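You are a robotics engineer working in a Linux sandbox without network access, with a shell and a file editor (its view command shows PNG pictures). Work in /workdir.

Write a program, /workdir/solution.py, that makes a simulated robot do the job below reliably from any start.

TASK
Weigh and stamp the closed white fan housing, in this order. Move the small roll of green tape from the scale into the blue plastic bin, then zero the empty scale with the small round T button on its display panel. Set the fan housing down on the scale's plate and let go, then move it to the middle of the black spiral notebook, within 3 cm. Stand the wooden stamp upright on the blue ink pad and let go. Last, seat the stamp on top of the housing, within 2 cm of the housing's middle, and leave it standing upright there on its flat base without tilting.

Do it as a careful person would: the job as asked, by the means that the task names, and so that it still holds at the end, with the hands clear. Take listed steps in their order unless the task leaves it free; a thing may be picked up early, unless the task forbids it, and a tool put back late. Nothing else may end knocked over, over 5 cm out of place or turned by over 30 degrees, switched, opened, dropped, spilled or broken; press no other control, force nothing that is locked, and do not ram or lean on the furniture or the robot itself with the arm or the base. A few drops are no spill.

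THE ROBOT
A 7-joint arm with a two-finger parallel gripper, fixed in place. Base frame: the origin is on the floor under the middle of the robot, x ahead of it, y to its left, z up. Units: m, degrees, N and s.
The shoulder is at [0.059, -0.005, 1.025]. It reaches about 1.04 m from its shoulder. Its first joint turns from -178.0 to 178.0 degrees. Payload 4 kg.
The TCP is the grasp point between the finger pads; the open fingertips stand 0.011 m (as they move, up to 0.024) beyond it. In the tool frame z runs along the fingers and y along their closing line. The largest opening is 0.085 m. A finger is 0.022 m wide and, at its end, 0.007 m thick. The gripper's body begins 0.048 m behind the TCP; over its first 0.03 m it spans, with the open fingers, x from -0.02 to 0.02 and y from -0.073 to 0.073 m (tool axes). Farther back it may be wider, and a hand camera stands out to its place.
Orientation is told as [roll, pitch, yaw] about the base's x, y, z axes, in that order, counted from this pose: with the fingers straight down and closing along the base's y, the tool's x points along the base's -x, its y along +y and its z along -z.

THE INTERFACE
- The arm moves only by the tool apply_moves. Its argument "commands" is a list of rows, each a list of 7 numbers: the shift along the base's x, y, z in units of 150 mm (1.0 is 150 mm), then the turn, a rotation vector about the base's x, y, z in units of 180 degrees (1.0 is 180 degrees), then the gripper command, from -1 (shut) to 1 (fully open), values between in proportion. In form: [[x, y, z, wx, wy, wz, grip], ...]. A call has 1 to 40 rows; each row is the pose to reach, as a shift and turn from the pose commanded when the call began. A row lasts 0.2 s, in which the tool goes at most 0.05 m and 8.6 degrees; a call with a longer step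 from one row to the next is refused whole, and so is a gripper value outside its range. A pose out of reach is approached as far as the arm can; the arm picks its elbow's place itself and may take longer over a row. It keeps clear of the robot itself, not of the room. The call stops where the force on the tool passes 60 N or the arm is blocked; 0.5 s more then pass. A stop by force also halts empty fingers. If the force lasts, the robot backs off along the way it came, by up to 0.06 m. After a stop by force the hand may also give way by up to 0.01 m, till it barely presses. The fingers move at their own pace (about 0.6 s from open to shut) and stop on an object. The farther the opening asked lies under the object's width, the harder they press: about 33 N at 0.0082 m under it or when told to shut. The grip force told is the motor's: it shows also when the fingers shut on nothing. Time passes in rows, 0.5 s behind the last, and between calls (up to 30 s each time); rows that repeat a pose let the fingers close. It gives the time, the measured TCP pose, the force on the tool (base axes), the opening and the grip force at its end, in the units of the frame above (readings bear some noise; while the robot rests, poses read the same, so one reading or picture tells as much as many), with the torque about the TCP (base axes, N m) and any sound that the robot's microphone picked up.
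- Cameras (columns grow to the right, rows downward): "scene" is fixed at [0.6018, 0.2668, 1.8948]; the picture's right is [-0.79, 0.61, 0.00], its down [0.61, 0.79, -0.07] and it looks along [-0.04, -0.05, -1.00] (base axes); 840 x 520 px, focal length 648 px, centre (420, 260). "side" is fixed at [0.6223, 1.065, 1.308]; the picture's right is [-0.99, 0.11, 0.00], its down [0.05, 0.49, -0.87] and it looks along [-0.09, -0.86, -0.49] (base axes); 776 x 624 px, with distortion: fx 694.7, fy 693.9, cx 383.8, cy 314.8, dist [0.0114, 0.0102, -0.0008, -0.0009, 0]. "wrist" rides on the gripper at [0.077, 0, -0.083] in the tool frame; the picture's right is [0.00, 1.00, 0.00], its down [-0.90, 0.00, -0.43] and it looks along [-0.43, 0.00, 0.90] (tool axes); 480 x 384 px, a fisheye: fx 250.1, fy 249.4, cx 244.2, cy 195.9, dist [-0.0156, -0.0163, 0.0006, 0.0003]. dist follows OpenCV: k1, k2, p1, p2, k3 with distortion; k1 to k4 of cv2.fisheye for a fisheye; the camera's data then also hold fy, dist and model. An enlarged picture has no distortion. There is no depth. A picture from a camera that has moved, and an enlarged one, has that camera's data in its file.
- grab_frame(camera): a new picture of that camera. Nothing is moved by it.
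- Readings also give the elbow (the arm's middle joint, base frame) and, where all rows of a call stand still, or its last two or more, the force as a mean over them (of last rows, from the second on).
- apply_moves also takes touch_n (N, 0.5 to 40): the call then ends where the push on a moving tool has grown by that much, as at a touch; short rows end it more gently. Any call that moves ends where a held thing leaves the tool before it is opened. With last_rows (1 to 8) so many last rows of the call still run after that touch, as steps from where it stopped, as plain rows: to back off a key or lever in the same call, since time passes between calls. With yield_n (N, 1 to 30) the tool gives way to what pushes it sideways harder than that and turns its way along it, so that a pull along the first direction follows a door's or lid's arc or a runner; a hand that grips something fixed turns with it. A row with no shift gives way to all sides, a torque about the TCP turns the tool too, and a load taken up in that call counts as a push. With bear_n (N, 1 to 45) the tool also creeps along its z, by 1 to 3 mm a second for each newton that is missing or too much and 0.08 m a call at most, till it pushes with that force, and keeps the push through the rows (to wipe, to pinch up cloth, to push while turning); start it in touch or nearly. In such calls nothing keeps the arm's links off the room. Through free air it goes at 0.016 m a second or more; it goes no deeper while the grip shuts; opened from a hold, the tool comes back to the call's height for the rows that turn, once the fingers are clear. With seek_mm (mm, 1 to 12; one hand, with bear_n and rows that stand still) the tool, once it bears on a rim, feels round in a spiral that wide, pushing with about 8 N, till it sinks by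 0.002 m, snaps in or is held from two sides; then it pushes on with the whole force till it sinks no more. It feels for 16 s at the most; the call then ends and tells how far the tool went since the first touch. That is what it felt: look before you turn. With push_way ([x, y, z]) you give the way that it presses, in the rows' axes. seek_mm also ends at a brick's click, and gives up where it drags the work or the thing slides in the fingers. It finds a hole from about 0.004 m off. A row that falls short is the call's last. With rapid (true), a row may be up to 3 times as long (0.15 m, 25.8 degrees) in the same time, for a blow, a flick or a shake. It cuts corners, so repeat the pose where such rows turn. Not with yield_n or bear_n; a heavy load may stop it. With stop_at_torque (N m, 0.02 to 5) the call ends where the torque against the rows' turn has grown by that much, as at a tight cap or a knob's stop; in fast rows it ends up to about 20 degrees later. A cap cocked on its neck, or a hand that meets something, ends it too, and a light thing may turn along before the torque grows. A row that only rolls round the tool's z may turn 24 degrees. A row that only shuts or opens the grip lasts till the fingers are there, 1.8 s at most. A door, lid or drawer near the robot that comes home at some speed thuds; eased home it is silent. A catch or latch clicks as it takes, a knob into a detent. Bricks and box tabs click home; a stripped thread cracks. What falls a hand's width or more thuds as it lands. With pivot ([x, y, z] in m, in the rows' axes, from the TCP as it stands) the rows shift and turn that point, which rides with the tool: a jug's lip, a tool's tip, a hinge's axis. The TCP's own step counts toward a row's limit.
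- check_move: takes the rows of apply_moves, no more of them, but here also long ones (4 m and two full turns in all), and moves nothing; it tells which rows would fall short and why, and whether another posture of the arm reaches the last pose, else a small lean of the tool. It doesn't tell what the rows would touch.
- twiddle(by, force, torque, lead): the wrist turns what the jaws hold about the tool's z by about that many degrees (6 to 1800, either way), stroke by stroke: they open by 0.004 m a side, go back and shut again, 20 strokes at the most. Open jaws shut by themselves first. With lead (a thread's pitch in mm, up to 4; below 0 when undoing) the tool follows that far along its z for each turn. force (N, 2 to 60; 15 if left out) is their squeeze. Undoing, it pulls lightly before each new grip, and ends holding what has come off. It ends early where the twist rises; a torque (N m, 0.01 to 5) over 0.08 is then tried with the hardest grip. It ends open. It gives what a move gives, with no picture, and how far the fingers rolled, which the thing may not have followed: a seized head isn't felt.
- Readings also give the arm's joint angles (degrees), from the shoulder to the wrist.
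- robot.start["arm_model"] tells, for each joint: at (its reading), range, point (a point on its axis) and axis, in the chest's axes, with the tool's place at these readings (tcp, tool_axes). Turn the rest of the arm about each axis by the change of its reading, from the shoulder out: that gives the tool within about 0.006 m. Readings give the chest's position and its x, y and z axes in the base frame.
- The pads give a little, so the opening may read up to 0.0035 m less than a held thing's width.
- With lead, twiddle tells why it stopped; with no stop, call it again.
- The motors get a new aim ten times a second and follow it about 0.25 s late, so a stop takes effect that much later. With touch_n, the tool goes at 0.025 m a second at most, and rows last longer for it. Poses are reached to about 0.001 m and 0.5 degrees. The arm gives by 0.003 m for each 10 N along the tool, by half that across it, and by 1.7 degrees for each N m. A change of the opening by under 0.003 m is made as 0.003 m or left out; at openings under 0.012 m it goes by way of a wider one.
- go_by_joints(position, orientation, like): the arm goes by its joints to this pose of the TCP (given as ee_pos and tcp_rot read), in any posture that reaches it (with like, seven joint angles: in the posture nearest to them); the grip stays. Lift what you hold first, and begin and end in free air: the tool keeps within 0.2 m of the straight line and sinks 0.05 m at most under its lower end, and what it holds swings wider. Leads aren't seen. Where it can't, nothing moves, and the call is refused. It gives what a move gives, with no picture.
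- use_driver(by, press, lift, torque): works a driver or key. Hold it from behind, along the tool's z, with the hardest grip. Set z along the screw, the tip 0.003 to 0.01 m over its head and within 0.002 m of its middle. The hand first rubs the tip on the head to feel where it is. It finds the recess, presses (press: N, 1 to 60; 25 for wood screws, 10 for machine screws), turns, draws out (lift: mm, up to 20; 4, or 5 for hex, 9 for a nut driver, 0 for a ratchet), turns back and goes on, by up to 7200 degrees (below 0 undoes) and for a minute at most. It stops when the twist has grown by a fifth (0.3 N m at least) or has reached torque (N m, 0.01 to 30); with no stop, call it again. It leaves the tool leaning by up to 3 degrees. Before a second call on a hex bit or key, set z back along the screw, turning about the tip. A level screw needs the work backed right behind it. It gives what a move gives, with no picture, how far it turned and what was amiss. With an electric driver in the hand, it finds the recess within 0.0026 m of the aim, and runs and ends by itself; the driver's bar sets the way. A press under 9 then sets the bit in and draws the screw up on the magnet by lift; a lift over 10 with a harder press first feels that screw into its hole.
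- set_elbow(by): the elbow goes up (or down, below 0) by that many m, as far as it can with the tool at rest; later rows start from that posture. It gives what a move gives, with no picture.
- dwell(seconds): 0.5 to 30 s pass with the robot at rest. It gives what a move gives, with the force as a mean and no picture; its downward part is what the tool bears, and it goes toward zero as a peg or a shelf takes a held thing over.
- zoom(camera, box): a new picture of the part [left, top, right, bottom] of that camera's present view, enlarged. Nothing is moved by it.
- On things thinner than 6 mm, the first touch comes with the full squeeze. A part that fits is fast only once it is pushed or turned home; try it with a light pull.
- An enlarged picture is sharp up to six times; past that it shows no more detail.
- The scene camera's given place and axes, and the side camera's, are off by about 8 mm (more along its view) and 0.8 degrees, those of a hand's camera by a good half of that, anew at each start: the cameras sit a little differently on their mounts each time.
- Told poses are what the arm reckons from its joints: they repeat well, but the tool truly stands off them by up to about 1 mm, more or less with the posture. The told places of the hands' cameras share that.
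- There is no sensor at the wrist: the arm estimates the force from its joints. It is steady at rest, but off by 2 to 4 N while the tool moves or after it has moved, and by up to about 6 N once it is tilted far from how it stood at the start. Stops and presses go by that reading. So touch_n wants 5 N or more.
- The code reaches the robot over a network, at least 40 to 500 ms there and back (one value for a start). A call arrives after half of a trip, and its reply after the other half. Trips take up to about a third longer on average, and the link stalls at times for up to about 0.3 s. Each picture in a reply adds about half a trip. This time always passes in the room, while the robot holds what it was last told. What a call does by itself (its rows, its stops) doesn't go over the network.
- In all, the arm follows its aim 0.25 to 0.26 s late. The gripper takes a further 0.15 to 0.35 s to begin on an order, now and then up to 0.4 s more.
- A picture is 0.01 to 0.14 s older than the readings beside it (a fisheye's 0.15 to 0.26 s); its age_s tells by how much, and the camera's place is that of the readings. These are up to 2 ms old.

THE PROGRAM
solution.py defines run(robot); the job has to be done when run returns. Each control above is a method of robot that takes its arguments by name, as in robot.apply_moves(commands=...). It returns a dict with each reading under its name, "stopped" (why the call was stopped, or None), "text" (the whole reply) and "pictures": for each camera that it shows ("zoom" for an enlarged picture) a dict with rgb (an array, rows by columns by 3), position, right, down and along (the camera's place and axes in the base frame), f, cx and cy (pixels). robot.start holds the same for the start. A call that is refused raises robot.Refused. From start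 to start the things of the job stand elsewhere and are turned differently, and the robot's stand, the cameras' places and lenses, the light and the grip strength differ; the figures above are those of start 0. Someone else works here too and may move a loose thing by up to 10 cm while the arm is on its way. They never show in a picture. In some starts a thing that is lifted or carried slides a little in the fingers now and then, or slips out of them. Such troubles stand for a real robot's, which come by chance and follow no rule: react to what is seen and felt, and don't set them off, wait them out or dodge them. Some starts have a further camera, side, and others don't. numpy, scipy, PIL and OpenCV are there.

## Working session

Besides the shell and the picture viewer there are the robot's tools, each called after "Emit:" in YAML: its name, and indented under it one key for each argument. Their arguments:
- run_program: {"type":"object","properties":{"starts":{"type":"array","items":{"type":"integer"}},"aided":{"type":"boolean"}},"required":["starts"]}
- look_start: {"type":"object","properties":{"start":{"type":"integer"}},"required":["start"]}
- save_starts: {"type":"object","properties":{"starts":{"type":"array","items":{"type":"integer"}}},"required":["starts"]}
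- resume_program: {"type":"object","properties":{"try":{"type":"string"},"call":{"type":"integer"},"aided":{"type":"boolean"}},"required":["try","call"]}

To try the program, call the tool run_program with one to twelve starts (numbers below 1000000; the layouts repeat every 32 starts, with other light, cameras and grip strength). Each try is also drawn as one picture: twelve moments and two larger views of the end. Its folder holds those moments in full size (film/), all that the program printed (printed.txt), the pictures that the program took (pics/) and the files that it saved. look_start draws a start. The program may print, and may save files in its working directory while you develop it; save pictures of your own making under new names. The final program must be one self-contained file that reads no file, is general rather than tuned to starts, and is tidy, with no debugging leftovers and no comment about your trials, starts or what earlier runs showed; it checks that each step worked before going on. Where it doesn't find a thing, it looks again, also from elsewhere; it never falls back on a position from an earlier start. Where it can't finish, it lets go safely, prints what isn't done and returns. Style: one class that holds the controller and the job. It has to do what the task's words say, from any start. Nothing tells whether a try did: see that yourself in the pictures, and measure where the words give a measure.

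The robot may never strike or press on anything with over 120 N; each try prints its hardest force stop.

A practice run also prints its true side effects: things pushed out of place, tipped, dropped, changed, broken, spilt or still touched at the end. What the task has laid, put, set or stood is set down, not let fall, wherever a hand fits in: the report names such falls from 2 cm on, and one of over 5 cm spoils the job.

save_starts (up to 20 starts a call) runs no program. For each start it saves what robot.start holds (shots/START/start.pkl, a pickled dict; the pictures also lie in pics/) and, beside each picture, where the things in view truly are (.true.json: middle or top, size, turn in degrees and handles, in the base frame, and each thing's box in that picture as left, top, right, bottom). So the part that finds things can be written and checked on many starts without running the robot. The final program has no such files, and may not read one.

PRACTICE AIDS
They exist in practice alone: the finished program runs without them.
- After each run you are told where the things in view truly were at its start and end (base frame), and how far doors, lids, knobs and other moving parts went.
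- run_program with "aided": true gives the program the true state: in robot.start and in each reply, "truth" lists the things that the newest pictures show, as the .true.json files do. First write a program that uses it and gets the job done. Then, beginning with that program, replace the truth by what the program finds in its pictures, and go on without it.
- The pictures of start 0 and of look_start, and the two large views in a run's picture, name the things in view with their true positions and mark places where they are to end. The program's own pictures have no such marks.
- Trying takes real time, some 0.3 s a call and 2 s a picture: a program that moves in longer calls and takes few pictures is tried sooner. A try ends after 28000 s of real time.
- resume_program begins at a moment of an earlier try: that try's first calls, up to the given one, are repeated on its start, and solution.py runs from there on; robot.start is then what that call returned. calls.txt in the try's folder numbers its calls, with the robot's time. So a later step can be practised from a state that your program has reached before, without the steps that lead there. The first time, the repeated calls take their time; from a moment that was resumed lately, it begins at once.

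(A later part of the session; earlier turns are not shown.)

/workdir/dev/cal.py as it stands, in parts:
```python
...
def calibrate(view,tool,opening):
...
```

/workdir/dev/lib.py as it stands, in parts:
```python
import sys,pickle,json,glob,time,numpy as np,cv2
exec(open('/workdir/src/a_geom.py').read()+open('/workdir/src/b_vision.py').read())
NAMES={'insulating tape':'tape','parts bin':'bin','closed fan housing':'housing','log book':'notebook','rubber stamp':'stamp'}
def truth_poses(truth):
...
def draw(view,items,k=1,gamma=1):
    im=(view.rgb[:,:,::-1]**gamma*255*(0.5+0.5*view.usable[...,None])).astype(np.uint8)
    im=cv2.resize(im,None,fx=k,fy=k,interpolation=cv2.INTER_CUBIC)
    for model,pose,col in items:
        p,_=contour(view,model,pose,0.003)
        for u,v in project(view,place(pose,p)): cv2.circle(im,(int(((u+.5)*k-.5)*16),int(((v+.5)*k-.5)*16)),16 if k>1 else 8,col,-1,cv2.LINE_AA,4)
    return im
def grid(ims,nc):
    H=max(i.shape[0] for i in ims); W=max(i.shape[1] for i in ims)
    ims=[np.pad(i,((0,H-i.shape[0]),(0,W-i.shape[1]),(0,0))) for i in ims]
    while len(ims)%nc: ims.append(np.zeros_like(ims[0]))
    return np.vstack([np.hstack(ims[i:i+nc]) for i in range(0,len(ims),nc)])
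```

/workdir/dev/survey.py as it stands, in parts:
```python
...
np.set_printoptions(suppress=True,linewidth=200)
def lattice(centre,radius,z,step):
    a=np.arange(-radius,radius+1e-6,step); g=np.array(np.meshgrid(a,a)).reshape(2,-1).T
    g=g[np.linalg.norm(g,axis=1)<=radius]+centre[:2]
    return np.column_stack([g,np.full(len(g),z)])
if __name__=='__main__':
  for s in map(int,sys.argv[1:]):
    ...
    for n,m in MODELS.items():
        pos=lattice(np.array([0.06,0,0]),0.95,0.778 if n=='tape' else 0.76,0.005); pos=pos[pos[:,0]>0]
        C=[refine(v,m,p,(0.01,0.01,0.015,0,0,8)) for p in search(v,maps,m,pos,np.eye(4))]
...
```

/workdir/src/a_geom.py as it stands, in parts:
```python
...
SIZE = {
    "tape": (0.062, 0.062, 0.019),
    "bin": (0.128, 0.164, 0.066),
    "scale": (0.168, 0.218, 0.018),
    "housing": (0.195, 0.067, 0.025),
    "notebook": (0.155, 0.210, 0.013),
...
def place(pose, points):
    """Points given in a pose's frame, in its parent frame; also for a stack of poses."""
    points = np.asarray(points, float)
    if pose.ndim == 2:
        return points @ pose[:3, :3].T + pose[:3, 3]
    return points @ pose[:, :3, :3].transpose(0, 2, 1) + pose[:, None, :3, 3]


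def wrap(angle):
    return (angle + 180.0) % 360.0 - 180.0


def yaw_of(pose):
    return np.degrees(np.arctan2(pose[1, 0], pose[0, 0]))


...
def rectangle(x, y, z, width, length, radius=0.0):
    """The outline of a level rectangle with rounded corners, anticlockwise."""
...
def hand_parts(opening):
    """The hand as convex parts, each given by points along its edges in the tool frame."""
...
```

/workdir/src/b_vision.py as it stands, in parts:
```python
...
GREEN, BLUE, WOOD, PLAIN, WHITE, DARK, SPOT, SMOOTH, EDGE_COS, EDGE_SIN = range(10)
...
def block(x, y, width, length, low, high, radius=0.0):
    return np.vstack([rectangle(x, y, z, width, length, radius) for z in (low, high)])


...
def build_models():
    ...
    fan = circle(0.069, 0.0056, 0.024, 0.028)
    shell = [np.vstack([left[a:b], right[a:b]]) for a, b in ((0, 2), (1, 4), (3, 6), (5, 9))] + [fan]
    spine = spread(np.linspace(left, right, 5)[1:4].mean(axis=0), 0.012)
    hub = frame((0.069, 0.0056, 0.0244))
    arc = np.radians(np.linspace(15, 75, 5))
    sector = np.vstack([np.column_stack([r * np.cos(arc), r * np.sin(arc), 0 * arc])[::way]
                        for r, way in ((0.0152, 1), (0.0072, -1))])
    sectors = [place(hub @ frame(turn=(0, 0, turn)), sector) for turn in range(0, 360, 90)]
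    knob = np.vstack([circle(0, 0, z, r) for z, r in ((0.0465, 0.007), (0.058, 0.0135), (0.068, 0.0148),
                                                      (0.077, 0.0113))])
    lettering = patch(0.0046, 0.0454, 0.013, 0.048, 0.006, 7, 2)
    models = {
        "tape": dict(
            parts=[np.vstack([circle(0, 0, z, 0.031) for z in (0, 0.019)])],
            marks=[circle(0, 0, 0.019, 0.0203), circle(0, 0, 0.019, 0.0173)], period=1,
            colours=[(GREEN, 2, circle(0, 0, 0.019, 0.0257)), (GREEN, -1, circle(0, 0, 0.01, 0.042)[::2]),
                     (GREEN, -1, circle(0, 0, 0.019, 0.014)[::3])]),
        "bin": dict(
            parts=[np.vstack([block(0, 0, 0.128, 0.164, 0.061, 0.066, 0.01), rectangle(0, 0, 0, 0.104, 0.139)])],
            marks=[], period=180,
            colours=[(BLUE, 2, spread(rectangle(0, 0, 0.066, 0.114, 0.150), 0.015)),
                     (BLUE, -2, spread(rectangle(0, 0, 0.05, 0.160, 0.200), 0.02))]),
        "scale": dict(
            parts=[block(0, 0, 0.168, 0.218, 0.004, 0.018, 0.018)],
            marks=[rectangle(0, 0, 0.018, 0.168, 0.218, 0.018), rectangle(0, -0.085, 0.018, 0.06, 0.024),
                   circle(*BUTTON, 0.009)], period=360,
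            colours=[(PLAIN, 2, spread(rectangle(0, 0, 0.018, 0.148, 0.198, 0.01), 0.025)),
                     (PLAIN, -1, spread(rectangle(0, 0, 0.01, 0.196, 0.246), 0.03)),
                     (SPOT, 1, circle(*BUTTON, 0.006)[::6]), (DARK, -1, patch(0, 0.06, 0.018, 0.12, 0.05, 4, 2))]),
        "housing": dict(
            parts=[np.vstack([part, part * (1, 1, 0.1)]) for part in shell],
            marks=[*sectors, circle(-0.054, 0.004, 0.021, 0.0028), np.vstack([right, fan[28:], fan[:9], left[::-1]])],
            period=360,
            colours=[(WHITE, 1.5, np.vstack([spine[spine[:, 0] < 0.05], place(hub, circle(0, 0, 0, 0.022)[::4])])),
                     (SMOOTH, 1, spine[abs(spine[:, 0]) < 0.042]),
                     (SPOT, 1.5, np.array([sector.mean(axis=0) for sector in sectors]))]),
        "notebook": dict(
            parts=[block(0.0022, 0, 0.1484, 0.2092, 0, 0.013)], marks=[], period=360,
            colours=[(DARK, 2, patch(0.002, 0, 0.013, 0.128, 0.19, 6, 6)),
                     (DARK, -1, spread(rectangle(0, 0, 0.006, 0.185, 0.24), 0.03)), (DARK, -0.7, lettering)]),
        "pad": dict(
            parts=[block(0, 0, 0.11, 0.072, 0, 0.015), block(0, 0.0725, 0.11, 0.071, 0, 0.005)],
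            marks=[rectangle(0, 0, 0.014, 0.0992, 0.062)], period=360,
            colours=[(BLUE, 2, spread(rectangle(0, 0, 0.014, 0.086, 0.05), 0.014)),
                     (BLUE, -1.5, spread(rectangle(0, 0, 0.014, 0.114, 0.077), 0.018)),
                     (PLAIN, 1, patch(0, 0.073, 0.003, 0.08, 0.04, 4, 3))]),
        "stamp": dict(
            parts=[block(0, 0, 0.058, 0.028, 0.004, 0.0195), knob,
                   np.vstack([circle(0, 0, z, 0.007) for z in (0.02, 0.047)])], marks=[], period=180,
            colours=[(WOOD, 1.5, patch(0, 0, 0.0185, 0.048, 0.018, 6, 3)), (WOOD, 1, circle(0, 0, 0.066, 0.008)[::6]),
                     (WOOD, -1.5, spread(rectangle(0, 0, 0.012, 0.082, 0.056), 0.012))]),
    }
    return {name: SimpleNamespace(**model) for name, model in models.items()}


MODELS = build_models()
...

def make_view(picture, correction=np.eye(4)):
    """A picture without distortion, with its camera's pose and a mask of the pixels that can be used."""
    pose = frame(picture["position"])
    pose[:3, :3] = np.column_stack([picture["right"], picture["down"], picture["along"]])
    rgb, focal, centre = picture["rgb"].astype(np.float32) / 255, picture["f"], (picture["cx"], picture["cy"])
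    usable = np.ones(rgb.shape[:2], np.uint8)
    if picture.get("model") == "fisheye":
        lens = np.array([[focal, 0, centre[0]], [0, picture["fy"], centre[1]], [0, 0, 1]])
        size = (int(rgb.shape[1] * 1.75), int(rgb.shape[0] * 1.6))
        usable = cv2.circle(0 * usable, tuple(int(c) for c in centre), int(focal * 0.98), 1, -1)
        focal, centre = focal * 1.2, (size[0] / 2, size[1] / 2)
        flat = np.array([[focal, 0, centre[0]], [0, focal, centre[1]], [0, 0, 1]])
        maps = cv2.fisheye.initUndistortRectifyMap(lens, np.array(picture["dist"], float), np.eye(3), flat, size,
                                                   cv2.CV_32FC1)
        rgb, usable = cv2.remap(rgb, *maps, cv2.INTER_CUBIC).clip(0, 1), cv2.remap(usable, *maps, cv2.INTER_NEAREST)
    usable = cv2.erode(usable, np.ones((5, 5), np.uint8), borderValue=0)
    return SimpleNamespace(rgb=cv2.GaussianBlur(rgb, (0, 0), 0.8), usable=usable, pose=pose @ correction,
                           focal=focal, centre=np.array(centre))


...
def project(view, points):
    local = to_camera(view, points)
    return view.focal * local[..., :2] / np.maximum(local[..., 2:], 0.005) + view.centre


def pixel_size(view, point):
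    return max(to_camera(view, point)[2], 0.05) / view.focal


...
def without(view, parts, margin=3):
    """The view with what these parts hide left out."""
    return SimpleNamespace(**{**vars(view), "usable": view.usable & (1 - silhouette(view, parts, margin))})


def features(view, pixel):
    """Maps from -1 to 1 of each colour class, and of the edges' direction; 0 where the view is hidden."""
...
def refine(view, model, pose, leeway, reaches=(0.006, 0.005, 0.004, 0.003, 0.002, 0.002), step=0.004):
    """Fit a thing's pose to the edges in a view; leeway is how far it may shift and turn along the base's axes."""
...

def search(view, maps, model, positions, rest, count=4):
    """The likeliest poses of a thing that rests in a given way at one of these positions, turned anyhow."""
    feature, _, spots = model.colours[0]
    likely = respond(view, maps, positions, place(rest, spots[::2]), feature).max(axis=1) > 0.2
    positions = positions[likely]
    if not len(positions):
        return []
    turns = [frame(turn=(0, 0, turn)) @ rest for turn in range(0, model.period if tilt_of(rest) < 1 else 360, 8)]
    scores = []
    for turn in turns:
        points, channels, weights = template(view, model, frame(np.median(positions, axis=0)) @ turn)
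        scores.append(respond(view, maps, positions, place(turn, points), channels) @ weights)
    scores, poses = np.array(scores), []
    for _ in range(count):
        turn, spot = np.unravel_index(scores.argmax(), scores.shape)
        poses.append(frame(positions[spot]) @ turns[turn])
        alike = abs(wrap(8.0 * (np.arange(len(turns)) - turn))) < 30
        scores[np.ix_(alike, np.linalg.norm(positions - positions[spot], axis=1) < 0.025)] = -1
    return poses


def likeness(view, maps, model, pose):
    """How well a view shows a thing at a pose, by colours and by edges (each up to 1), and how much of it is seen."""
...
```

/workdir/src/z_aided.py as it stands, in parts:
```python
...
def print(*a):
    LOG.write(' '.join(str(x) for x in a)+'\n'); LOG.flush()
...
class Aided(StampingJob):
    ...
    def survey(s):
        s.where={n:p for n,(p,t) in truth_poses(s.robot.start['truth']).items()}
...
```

View /workdir/dev/m.png

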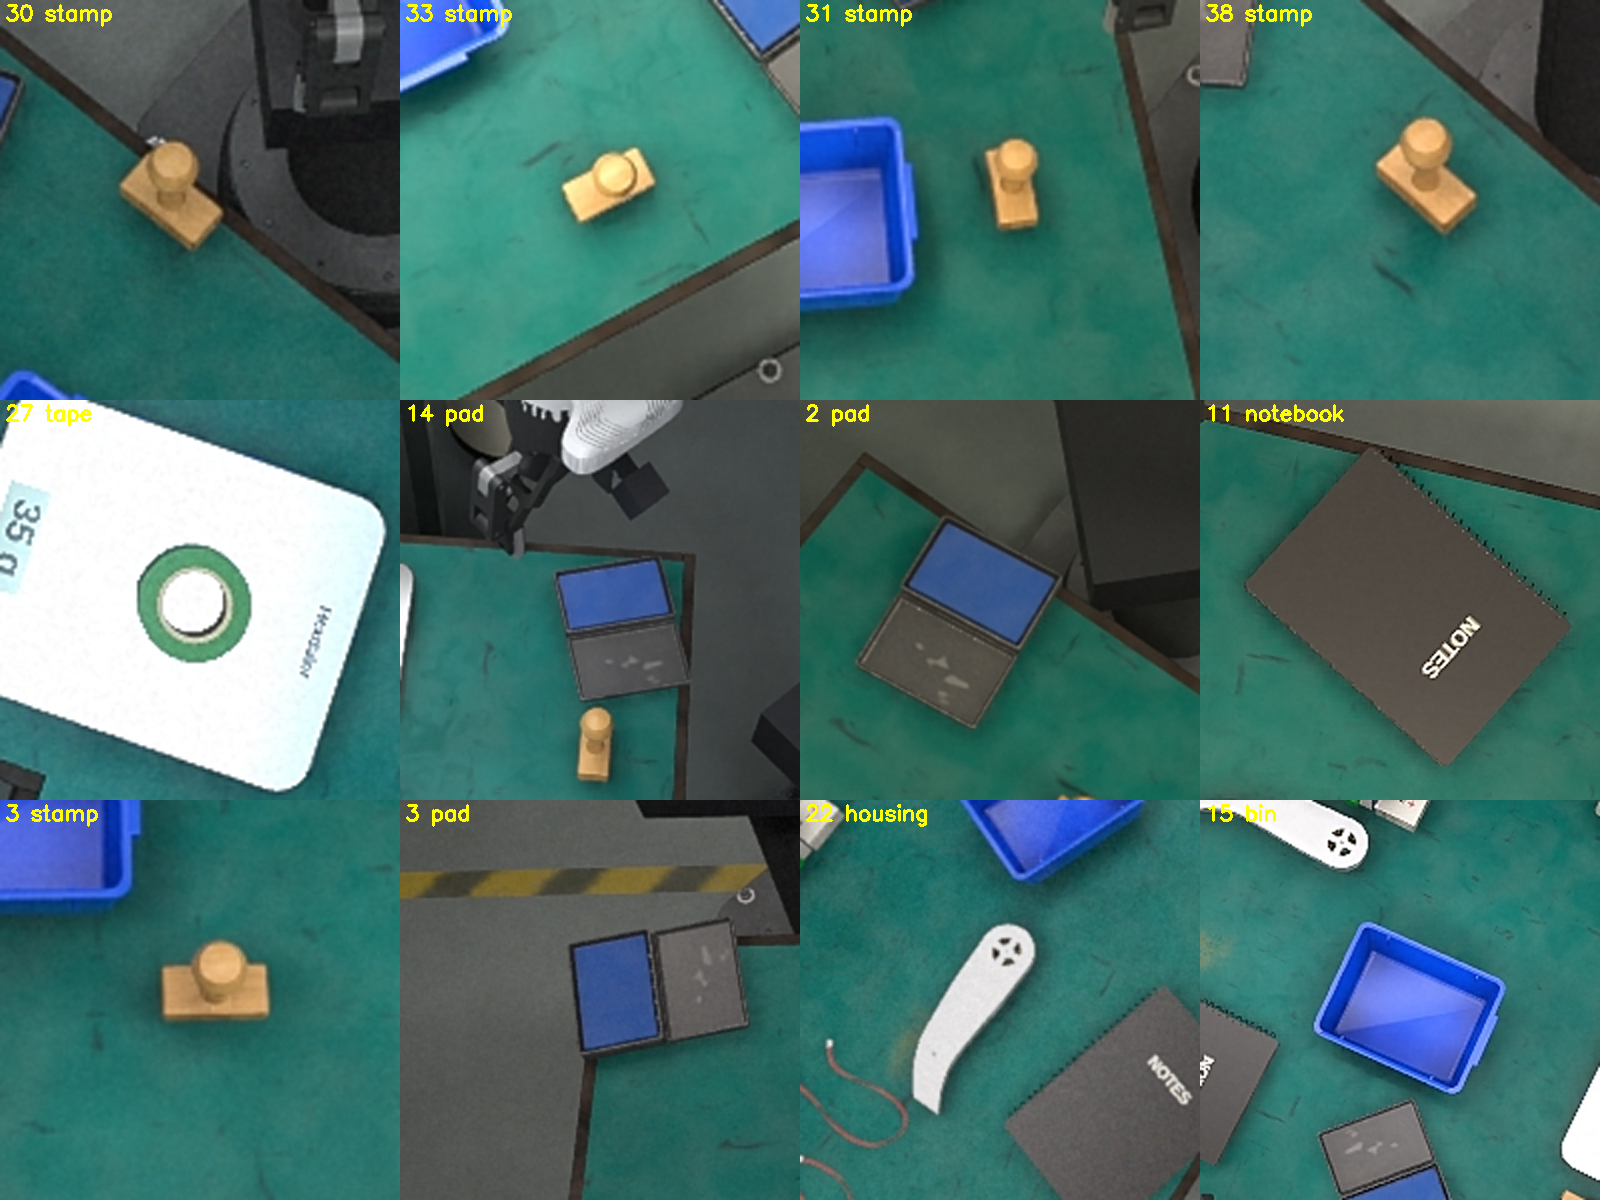

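```bash
cd /workdir && python - <<'E'
s=open('src/b_vision.py').read()
s=s.replace('''    usable = cv2.erode(usable, np.ones((5, 5), np.uint8), borderValue=0)
    return SimpleNamespace(rgb=cv2.GaussianBlur(rgb, (0, 0), 0.8), usable=usable, pose=pose @ correction,
                           focal=focal, centre=np.array(centre))
''','''    usable = cv2.erode(usable, np.ones((5, 5), np.uint8), borderValue=0)
    return SimpleNamespace(rgb=balanced(cv2.GaussianBlur(rgb, (0, 0), 0.8)), usable=usable, pose=pose @ correction,
                           focal=focal, centre=np.array(centre))
''')
s=s.replace('''def make_view(''','''def balanced(rgb):
    """The picture without its colour cast, which is judged from what is nearly grey."""
    pixels = rgb[::4, ::4].reshape(-1, 3)
    grey = pixels[(pixels.min(axis=1) > 0.72 * pixels.max(axis=1) + 0.02) & (pixels.max(axis=1) < 0.95)]
    if len(grey) < 200:
        return rgb
    return rgb / np.median(grey / grey.mean(axis=1, keepdims=True), axis=0)


def make_view(''')
s=s.replace('''def search(view''','''def lattice(centre, radius, step):
    """Positions on a level grid, up to a distance from its centre."""
    steps = step * np.arange(-int(radius / step), int(radius / step) + 1)
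    offsets = np.stack(np.meshgrid(steps, steps, [0]), axis=-1).reshape(-1, 3)
    return centre + offsets[np.linalg.norm(offsets, axis=1) <= radius]


def search(view''')
open('src/b_vision.py','w').write(s)
s=open('dev/survey.py').read()
a=s.index('def lattice'); b=s.index("if __name__")
s=s[:a]+s[b:]
s=s.replace("pos=lattice(np.array([0.06,0,0]),0.95,0.778 if n=='tape' else 0.76,0.005)","pos=lattice(np.array([0.06,0,0.778 if n=='tape' else 0.76]),0.95,max(0.0045,min(SIZE[n][:2])/18))")
open('dev/survey.py','w').write(s)
E
cat > dev/wr.py <<'E'
_n=__name__; __name__='x'
exec(open('/workdir/dev/cal.py').read()); __name__=_n
np.set_printoptions(suppress=True,linewidth=200)
def views(path):
    L=pickle.load(open(path,'rb')); e=L[0]
    _,corr,q=calibrate(make_view(e['pic']),e['pose'],0.0853)
    known={}
    for i,e in enumerate(L):
        known.update(truth_poses(e['truth']))
        v=without(make_view(e['pic'],corr),[place(e['pose'],p) for p in hand_parts(e['width'])[:7]])
        if e['held'] and e['held']!=e['name']: v=without(v,[place(e['pose']@e['in_hand'],p) for p in MODELS[e['held']].parts],8)
        yield i,e,v,dict(known)
if __name__=='__main__':
  for path in sys.argv[1:]:
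    for i,e,v,T in views(path+'/log.pkl'):
        n=e['name']; m=MODELS[n]
        if n==e['held'] or n not in T or T[n][1]>3: continue
        tp=T[n][0]; t0=time.time()
        maps=features(v,pixel_size(v,tp[:3,3]))
        pos=lattice(tp[:3,3]+(*np.random.uniform(-.03,.03,2),0),0.13,max(0.004,min(SIZE[n][:2])/24))
        C=[refine(v,m,p,(0.01,0.01,0.004,0,0,8)) for p in search(v,maps,m,pos,np.eye(4))]
        Q=[likeness(v,maps,m,p) for p in C]
        def err(p): return (*((p[:3,3]-tp[:3,3])*1000),0 if n=='tape' else wrap((yaw_of(p)-yaw_of(tp))*(2 if n in('notebook','bin','stamp','pad') else 1))/(2 if n in('notebook','bin','stamp','pad') else 1))
        ok=[np.hypot(*err(p)[:2])<8 and abs(err(p)[3])<6 for p in C]
        z=((0,0,0),(99,99,99,99))
        good=max([(q,err(p)) for q,o,p in zip(Q,ok,C) if o],key=lambda q:q[0][0]+q[0][1],default=z); bad=max([(q,err(p)) for q,o,p in zip(Q,ok,C) if not o],key=lambda q:q[0][0]+q[0][1],default=z)
        print(path[-7:],i,n,e['held'] or '-',*np.round(good[0],2),*np.round(good[1],1),*np.round(bad[0],2),*np.round(bad[1],0),round(time.time()-t0,1),flush=True)
E
cat > dev/wrsum.py <<'E'
import sys,numpy as np,collections
np.set_printoptions(suppress=True,linewidth=200,precision=2)
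G=collections.defaultdict(list)
for f in sys.argv[1:]:
    for l in open(f):
        w=l.split(); x=np.array(w[4:],float)
        if x[0]+x[1]<1.2 or x[0]+x[1]<x[7]+x[8]+0.1: print('BAD',l.strip())
        if x[3]!=99: G[w[2],w[3]].append(x)
for k,v in sorted(G.items()):
    v=np.array(v); e=np.hypot(v[:,3],v[:,4])
    print(k,len(v),'col',np.percentile(v[:,0],[0,50]),'edge',np.percentile(v[:,1],[0,50]),'vis',v[:,2].min(),'xy',np.percentile(e,[50,95,100]),'z %.1f %.1f'%(v[:,5].mean(),v[:,5].std()),'yaw',abs(v[:,6]).max(),'bad',(v[:,7]+v[:,8]).max().round(2),'t',v[:,-1].mean().round(1))
E
export OMP_NUM_THREADS=1; python dev/wr.py runs/006_start{0,4,27} runs/007_start{1,2,5} > dev/a.txt & python dev/wr.py runs/007_start{13,18,20,26,15} > dev/b.txt; wait; python dev/wrsum.py dev/a.txt dev/b.txt
```

```text
BAD _start0 24 notebook housing 0.55 0.77 0.54 -5.8 1.1 -0.3 0.2 0.63 0.69 0.46 -5.0 72.0 -0.0 0.0 0.2
BAD _start4 10 scale - 0.93 0.88 0.65 1.7 1.1 -0.5 0.3 0.84 0.95 0.52 2.0 1.0 -0.0 -180.0 0.4
BAD _start4 18 housing - 0.95 0.35 1.0 1.8 -2.9 1.2 -1.9 0.95 0.28 1.0 -4.0 22.0 0.0 19.0 0.7
BAD start27 24 notebook housing 0.87 0.53 0.53 0.4 1.4 -0.1 0.0 0.9 0.45 0.46 64.0 45.0 -0.0 0.0 0.3
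BAD _start1 10 scale - 0.93 0.89 0.66 -0.7 0.6 -2.1 0.3 0.82 0.96 0.53 -1.0 1.0 -2.0 -180.0 0.5
BAD _start2 9 scale - 0.89 0.87 0.6 -1.0 1.2 -1.0 -0.0 0.71 0.96 0.48 -1.0 1.0 -1.0 180.0 0.4
BAD _start2 10 scale - 0.87 0.87 0.66 -1.1 1.1 -1.6 -0.1 0.77 0.95 0.53 -1.0 1.0 -2.0 180.0 0.4
BAD _start5 9 scale - 0.8 0.86 0.58 -0.3 0.7 -0.9 -0.1 0.66 0.94 0.46 -0.0 1.0 -1.0 180.0 0.4
BAD _start5 10 scale - 0.87 0.87 0.64 -0.4 0.4 -1.2 -0.1 0.73 0.95 0.51 -0.0 0.0 -1.0 180.0 0.4
BAD _start5 24 notebook housing 0.83 0.63 0.54 -1.4 -0.3 2.7 0.1 0.8 0.61 0.44 44.0 -11.0 -0.0 0.0 0.3
BAD start13 10 scale - 0.89 0.89 0.65 -2.1 -0.7 -2.1 -0.1 0.73 0.96 0.52 -2.0 -1.0 -2.0 180.0 0.4
BAD start13 24 notebook housing 0.83 0.48 0.61 6.7 -0.1 2.4 -0.3 0.79 0.51 0.46 39.0 21.0 2.0 -0.0 0.3
BAD start18 10 scale - 0.91 0.89 0.6 0.4 -0.1 -1.5 0.0 0.74 0.97 0.48 0.0 -0.0 -2.0 -180.0 0.4
BAD start18 11 scale - 0.92 0.89 0.65 0.6 -0.1 -1.6 0.0 0.82 0.97 0.52 1.0 -0.0 -2.0 -180.0 0.4
BAD start18 25 notebook housing 0.65 0.72 0.55 4.0 3.0 -0.2 0.2 0.69 0.61 0.47 -41.0 62.0 -0.0 0.0 0.3
BAD start20 9 scale - 0.81 0.83 0.62 -1.8 0.2 -2.1 0.4 0.66 0.92 0.5 -2.0 0.0 -2.0 -180.0 0.4
BAD start20 10 scale - 0.85 0.86 0.67 -1.9 0.1 -2.5 0.4 0.69 0.94 0.54 -2.0 0.0 -3.0 -180.0 0.4
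BAD start20 24 notebook housing 0.82 0.62 0.56 -0.8 0.0 -0.9 0.4 0.85 0.56 0.45 44.0 48.0 -1.0 0.0 0.3
BAD start26 10 scale - 0.93 0.9 0.68 0.7 0.4 -2.1 0.2 0.82 0.97 0.55 1.0 0.0 -2.0 -180.0 0.5
BAD start15 9 scale - 0.74 0.85 0.51 0.0 -0.8 -1.4 -0.1 0.82 0.87 0.42 1.0 0.0 -1.0 180.0 0.4
('bin', '-') 11 col [0.93 0.95] edge [0.44 0.82] vis 1.0 xy [1.6  5.71 6.23] z -0.2 0.9 yaw 3.1 bad 1.13 t 0.2
('bin', 'tape') 11 col [0.83 0.93] edge [0.45 0.72] vis 0.56 xy [2.64 4.71 5.38] z 0.0 1.4 yaw 3.3 bad 1.45 t 0.2
('housing', '-') 80 col [0.73 0.92] edge [0.35 0.88] vis 0.92 xy [1.1  2.36 3.41] z 1.0 0.7 yaw 1.9 bad 1.23 t 0.8
('housing', 'stamp') 10 col [0.61 0.74] edge [0.65 0.71] vis 0.49 xy [1.1  2.27 2.5 ] z 0.6 0.6 yaw 1.2 bad 0.78 t 0.4
('notebook', '-') 10 col [0.56 0.64] edge [0.6  0.72] vis 0.98 xy [1.17 2.82 3.49] z -0.5 0.3 yaw 0.3 bad 1.01 t 0.3
('notebook', 'housing') 10 col [0.55 0.82] edge [0.48 0.66] vis 0.53 xy [4.39 6.55 6.7 ] z 0.6 1.5 yaw 0.4 bad 1.41 t 0.3
('pad', '-') 10 col [0.95 0.95] edge [0.52 0.67] vis 1.0 xy [1.49 2.69 3.05] z -3.4 1.1 yaw 2.4 bad 0.93 t 0.3
('pad', 'stamp') 10 col [0.93 0.93] edge [0.46 0.65] vis 0.72 xy [2.41 4.45 4.83] z -0.9 1.3 yaw 2.5 bad 1.12 t 0.2
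('scale', '-') 48 col [0.74 0.92] edge [0.83 0.89] vis 0.51 xy [1.11 2.32 2.85] z -1.2 0.5 yaw 0.4 bad 1.79 t 0.4
('scale', 'housing') 10 col [0.64 0.89] edge [0.84 0.93] vis 0.4 xy [1.06 2.04 2.24] z -1.0 0.5 yaw 0.5 bad 1.48 t 0.4
('stamp', '-') 60 col [0.79 0.89] edge [0.53 0.83] vis 1.0 xy [1.1  2.31 3.47] z -2.6 0.9 yaw 1.3 bad 1.39 t 0.1
('tape', '-') 34 col [0.83 0.95] edge [0.57 0.9 ] vis 0.27 xy [0.93 1.7  1.75] z -0.0 0.6 yaw 0.0 bad 0.58 t 0.1
```

```bash
cd /workdir && cat > dev/ov.py <<'E'
__name__='x'
exec(open('/workdir/dev/wr.py').read())
ims=[]
for a in sys.argv[2:]:
    run,idx=a.split(':'); idx=[int(i) for i in idx.split(',')]
    for i,e,v,T in views(f'runs/{run}/log.pkl'):
        if i in idx:
            n=e['name']; tp=T[n][0]; m=MODELS[n]
            p=refine(v,m,tp,(0.002,0.002,0.0005,0,0,0.5),(0.002,0.002))
            uv=project(v,place(p,np.vstack(m.parts))); lo,hi=uv.min(0)-14,uv.max(0)+14; c=(lo+hi)/2; r=(hi-lo).max()/2
            k=max(2,int(round(480/r/2))); im=np.pad(draw(v,[(m,p,(0,0,255))],k,0.7),((900,900),(900,900),(0,0)))
            im=im[int(900+(c[1]-r)*k):int(900+(c[1]+r)*k),int(900+(c[0]-r)*k):int(900+(c[0]+r)*k)]
            im=cv2.resize(im,(480,480),interpolation=cv2.INTER_AREA); cv2.putText(im,f'{run[-7:]} {i}',(5,20),0,0.6,(0,255,255),2); ims.append(im)
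cv2.imwrite('dev/m.png',grid(ims,int(sys.argv[1])))
E
grep -E " (bin|pad) -" dev/a.txt dev/b.txt | cut -c11-75; python dev/ov.py 4 007_start2:0,27,28,29,34,36,19,8 007_start1:0,27,28,29
```

```text
_start0 0 bin - 0.95 0.88 1.0 0.1 1.6 0.1 0.0 0.52 0.58 0.75 34.0
_start0 27 pad - 0.95 0.71 1.0 1.2 1.1 -3.4 0.6 0.56 0.25 1.0 6.0
_start4 0 bin - 0.95 0.74 1.0 0.1 -3.6 -0.1 0.2 0.51 0.48 0.95 7.
_start4 27 pad - 0.95 0.64 1.0 0.3 1.0 -4.8 0.3 0.52 0.31 1.0 -24
start27 0 bin - 0.95 0.82 1.0 0.5 0.7 1.3 -0.1 0.49 0.43 1.0 -3.0
start27 27 pad - 0.95 0.52 1.0 0.1 1.0 -5.0 2.4 0.59 0.34 1.0 -23
_start1 0 bin - 0.93 0.74 1.0 -5.1 0.0 0.9 0.7 0.47 0.49 0.92 22.
_start1 27 pad - 0.95 0.65 1.0 -1.9 -0.8 -2.6 -0.2 0.49 0.31 1.0 
_start2 0 bin - 0.95 0.79 1.0 -5.4 3.1 -0.9 -0.6 0.47 0.57 1.0 25
_start2 27 pad - 0.95 0.75 1.0 -0.2 0.9 -1.5 -0.3 0.56 0.33 1.0 2
_start5 0 bin - 0.94 0.44 1.0 -1.2 -1.9 -2.3 -3.1 0.55 0.58 0.74 
_start5 27 pad - 0.95 0.69 1.0 -2.0 1.0 -3.6 -0.5 0.49 0.34 1.0 2
start13 0 bin - 0.95 0.84 1.0 -0.9 -0.7 -0.8 -0.3 0.5 0.54 1.0 -1
start13 27 pad - 0.95 0.73 1.0 -2.6 -1.6 -4.2 0.3 0.49 0.32 1.0 2
start18 0 bin - 0.94 0.82 1.0 0.1 0.8 0.3 -0.1 0.43 0.6 0.93 16.0
start18 28 pad - 0.95 0.7 1.0 1.5 -1.0 -3.7 0.3 0.46 0.34 1.0 -3.
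start20 0 bin - 0.93 0.82 1.0 -0.7 0.1 -0.7 0.4 0.48 0.55 1.0 22.
start20 27 pad - 0.95 0.58 1.0 -1.1 0.8 -1.9 -1.6 0.56 0.22 1.0 1
start26 0 bin - 0.95 0.76 1.0 -4.1 3.2 -0.3 0.3 0.48 0.56 0.99 23
start26 39 pad - 0.95 0.63 1.0 -0.8 0.2 -3.4 -0.5 0.53 0.4 1.0 8.
start15 0 bin - 0.95 0.87 1.0 0.8 0.6 0.5 0.4 0.47 0.54 1.0 -23.0
```

View /workdir/dev/m.png

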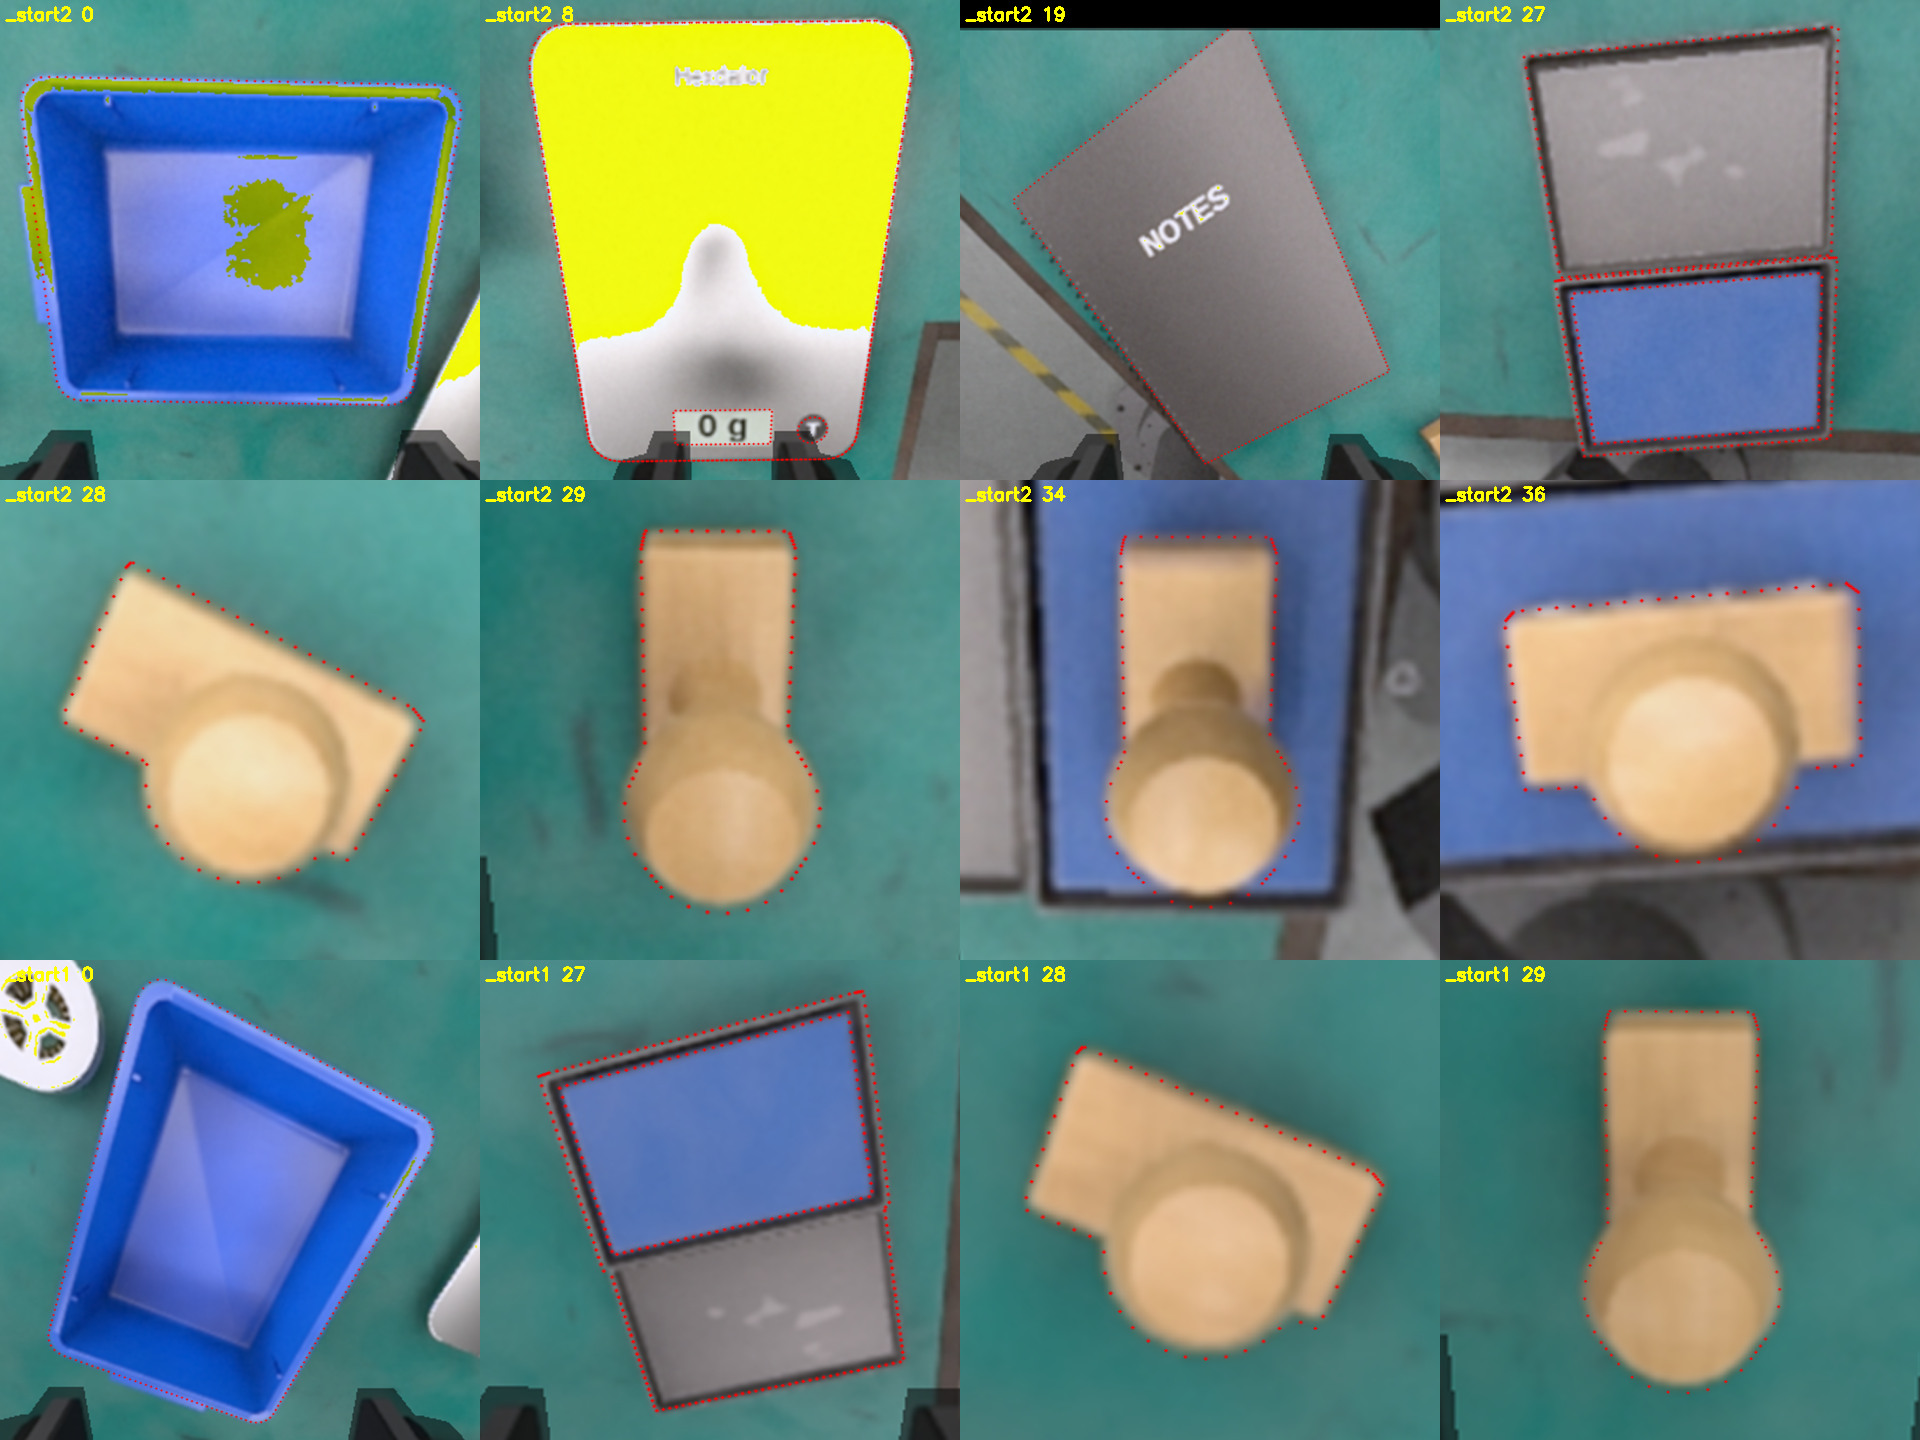

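```bash
cd /workdir && python - <<'E'
s=open('src/b_vision.py').read()
s=s.replace("    return rgb / np.median(grey / grey.mean(axis=1, keepdims=True), axis=0)","    return np.minimum(rgb / np.median(grey / grey.mean(axis=1, keepdims=True), axis=0), 1)")
s=s.replace("            marks=[], period=180,\n            colours=[(BLUE, 2,","            marks=[rectangle(0, 0, 0.066, 0.1185, 0.1545, 0.005)], period=180,\n            colours=[(BLUE, 2,")
s=s.replace("parts=[block(0, 0, 0.11, 0.072, 0, 0.015), block(0, 0.0725, 0.11, 0.071, 0, 0.005)]","parts=[block(0, 0, 0.108, 0.071, 0, 0.014), block(0, 0.0725, 0.108, 0.07, 0, 0.005)]")
s=s.replace("((0.0465, 0.007), (0.058, 0.0135), (0.068, 0.0148),\n                                                      (0.077, 0.0113))","((0.0465, 0.007), (0.058, 0.013), (0.068, 0.0143),\n                                                      (0.076, 0.011))")
s=s.replace("block(0, 0, 0.058, 0.028, 0.004, 0.0195)","block(0, 0, 0.0575, 0.0275, 0.005, 0.019, 0.002)")
s=s.replace("block(0, 0, 0.168, 0.218, 0.004, 0.018, 0.018)","block(0, 0, 0.1675, 0.217, 0.004, 0.018, 0.018)").replace("rectangle(0, 0, 0.018, 0.168, 0.218, 0.018)","rectangle(0, 0, 0.018, 0.1675, 0.217, 0.018)")
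open('src/b_vision.py','w').write(s)
E
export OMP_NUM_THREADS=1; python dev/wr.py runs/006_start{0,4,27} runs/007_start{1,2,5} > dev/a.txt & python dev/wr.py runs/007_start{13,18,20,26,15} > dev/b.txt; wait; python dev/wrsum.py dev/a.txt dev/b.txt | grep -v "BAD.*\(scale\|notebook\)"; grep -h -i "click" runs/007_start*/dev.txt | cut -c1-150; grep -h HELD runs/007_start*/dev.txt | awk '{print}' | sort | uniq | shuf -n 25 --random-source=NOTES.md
```

```text
BAD _start4 18 housing - 0.95 0.35 1.0 1.8 -2.9 1.2 -1.9 0.95 0.28 1.0 -4.0 22.0 0.0 19.0 0.8
BAD start18 43 stamp - 0 0 0 99 99 99 99 0.94 0.49 1.0 5.0 -4.0 1.0 7.0 0.1
BAD start26 5 bin tape 0.93 0.64 0.67 -4.2 3.6 -0.5 0.4 0.72 0.78 0.53 3.0 -24.0 2.0 -90.0 0.3
('bin', '-') 11 col [0.93 0.95] edge [0.39 0.82] vis 1.0 xy [1.17 2.52 2.82] z -0.4 0.7 yaw 2.7 bad 1.13 t 0.3
('bin', 'tape') 11 col [0.83 0.92] edge [0.39 0.76] vis 0.57 xy [1.14 4.16 5.53] z -0.6 0.8 yaw 3.5 bad 1.5 t 0.3
('housing', '-') 80 col [0.73 0.92] edge [0.35 0.88] vis 0.92 xy [1.1  2.36 3.41] z 1.0 0.8 yaw 1.9 bad 1.23 t 0.8
('housing', 'stamp') 10 col [0.6  0.74] edge [0.59 0.68] vis 0.49 xy [1.1  2.21 2.44] z 0.6 0.6 yaw 1.0 bad 0.69 t 0.4
('notebook', '-') 10 col [0.56 0.64] edge [0.6  0.72] vis 0.98 xy [1.17 2.82 3.49] z -0.5 0.3 yaw 0.3 bad 1.08 t 0.3
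('notebook', 'housing') 10 col [0.65 0.82] edge [0.53 0.67] vis 0.53 xy [4.06 5.88 6.36] z 0.7 1.6 yaw 0.4 bad 1.43 t 0.3
('pad', '-') 10 col [0.95 0.95] edge [0.66 0.74] vis 1.0 xy [1.59 2.81 3.22] z -1.8 2.7 yaw 0.5 bad 0.9 t 0.3
('pad', 'stamp') 10 col [0.93 0.93] edge [0.5  0.76] vis 0.74 xy [0.9  3.98 4.94] z 0.7 0.6 yaw 2.8 bad 1.29 t 0.3
('scale', '-') 48 col [0.69 0.9 ] edge [0.84 0.9 ] vis 0.52 xy [1.24 2.37 2.6 ] z -0.6 0.6 yaw 0.4 bad 1.8 t 0.4
('scale', 'housing') 10 col [0.62 0.89] edge [0.83 0.94] vis 0.4 xy [1.03 1.92 2.01] z -0.6 0.6 yaw 0.5 bad 1.51 t 0.4
('stamp', '-') 59 col [0.8  0.89] edge [0.64 0.88] vis 1.0 xy [1.14 2.64 3.11] z -0.5 0.6 yaw 1.2 bad 1.38 t 0.1
('tape', '-') 34 col [0.83 0.95] edge [0.57 0.9 ] vis 0.27 xy [0.88 1.7  1.75] z -0.1 0.6 yaw 0.0 bad 0.56 t 0.1
  t=49.8 n=19 {'touch_n': 7} ee=[0.6442, -0.0552, 0.8029] err=[ 0.2 -0.2  5.7] w=0.0 F=[0.9, -0.8, 6.1] j=[13, 55, 37, 74, -34, 62, 23] stopped in row
  t=49.5 n=19 {'touch_n': 7} ee=[0.4594, 0.4515, 0.8029] err=[ 0.  -0.1  5.7] w=0.0 F=[0.6, -1.6, 2.4] j=[60, 54, 23, 70, -21, 60, 14] stopped in row 
  t=51.3 n=18 {'touch_n': 7} ee=[0.636, 0.2045, 0.8027] err=[ 0.6 -0.1  5.5] w=0.0 F=[0.7, 0.2, 3.5] j=[32, 56, 26, 67, -25, 62, 16] stopped in row 16
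  t=62.6 n=18 {'touch_n': 7} ee=[0.458, 0.3822, 0.8029] err=[-0.4  0.6  5.7] w=0.0 F=[1.9, 0.9, 2.7] j=[59, 49, 28, 82, -26, 55, 19] stopped in row 16
  t=47.2 n=18 {'touch_n': 7} ee=[0.4951, 0.3462, 0.8025] err=[0.7 0.6 5.3] w=0.0 F=[0.4, 0.4, 4.5] j=[47, 48, 16, 82, -15, 52, 11] stopped in row 16: 
  t=57.3 n=18 {'touch_n': 7} ee=[0.5297, 0.3821, 0.8024] err=[0.3 0.5 5.2] w=0.0 F=[-1.7, 1.1, 1.8] j=[26, 57, -28, 67, 26, 62, -16] stopped in row 18
  t=51.4 n=18 {'touch_n': 7} ee=[0.644, -0.1047, 0.8031] err=[0.  0.3 5.9] w=0.0 F=[-1.2, 1.7, 2.8] j=[-11, 52, 0, 71, 0, 57, 0] stopped in row 16: th
  t=53.6 n=19 {'touch_n': 7} ee=[0.5934, -0.0546, 0.803] err=[-0.6  0.4  5.8] w=0.0 F=[0.7, 0.9, 2.9] j=[12, 48, 32, 87, -30, 53, 24] stopped in row 1
HELD tape shift [-0.1 -0.2  0.9] yaw 0 tilt 0 exp 0
HELD housing shift [ 0.2 -0.   0.2] yaw 0 tilt 0 exp 0
HELD stamp shift [ 0. -0.  0.] yaw 0 tilt 1 exp 0
HELD tape shift [-0.  -0.3  1.2] yaw 0 tilt 0 exp 0
HELD stamp shift [-0.4 -0.5  1. ] yaw 0 tilt 0 exp 0
HELD housing shift [-0.2 -0.1 -0.1] yaw 0 tilt 0 exp 0
HELD tape shift [-0.6  0.5  0.5] yaw 0 tilt 0 exp 0
HELD housing shift [ 0.7  0.4 -1. ] yaw -2 tilt 0 exp 0
HELD housing shift [ 0.2  0.6 -0.4] yaw 1 tilt 0 exp 0
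HELD housing shift [-0.1  1.2 -0. ] yaw 0 tilt 0 exp 0
HELD stamp shift [-0.1  0.3  0.3] yaw 0 tilt 1 exp 0
HELD housing shift [ 4.1  1.8 -1.4] yaw -2 tilt 1 exp 0
HELD housing shift [-0.1  0.4  0.6] yaw 0 tilt 0 exp 0
HELD tape shift [ 0.4 -1.   1.9] yaw -1 tilt 1 exp 0
HELD stamp shift [-0.8 -0.   0.7] yaw 0 tilt 1 exp 0
HELD tape shift [ 1.4 -1.4  1. ] yaw 2 tilt 0 exp 0
HELD stamp shift [ 0.2 -0.2  0.7] yaw 0 tilt 0 exp 0
HELD housing shift [ 0. -0. -0.] yaw 0 tilt 0 exp 0
HELD housing shift [0.  0.3 0. ] yaw 0 tilt 0 exp 0
HELD tape shift [ 1.7 -0.4  0.9] yaw 1 tilt 0 exp 0
HELD stamp shift [ 1.6  1.5 -0.9] yaw 2 tilt 5 exp 0
HELD stamp shift [-1.  -0.3  0.2] yaw -5 tilt 1 exp 0
HELD housing shift [-0.5 -1.  -0.2] yaw 0 tilt 0 exp 0
HELD housing shift [ 0.5 -0.5 -1. ] yaw 0 tilt 0 exp 0
HELD tape shift [ 0.5 -3.5  0.9] yaw 1 tilt 15 exp 15
```

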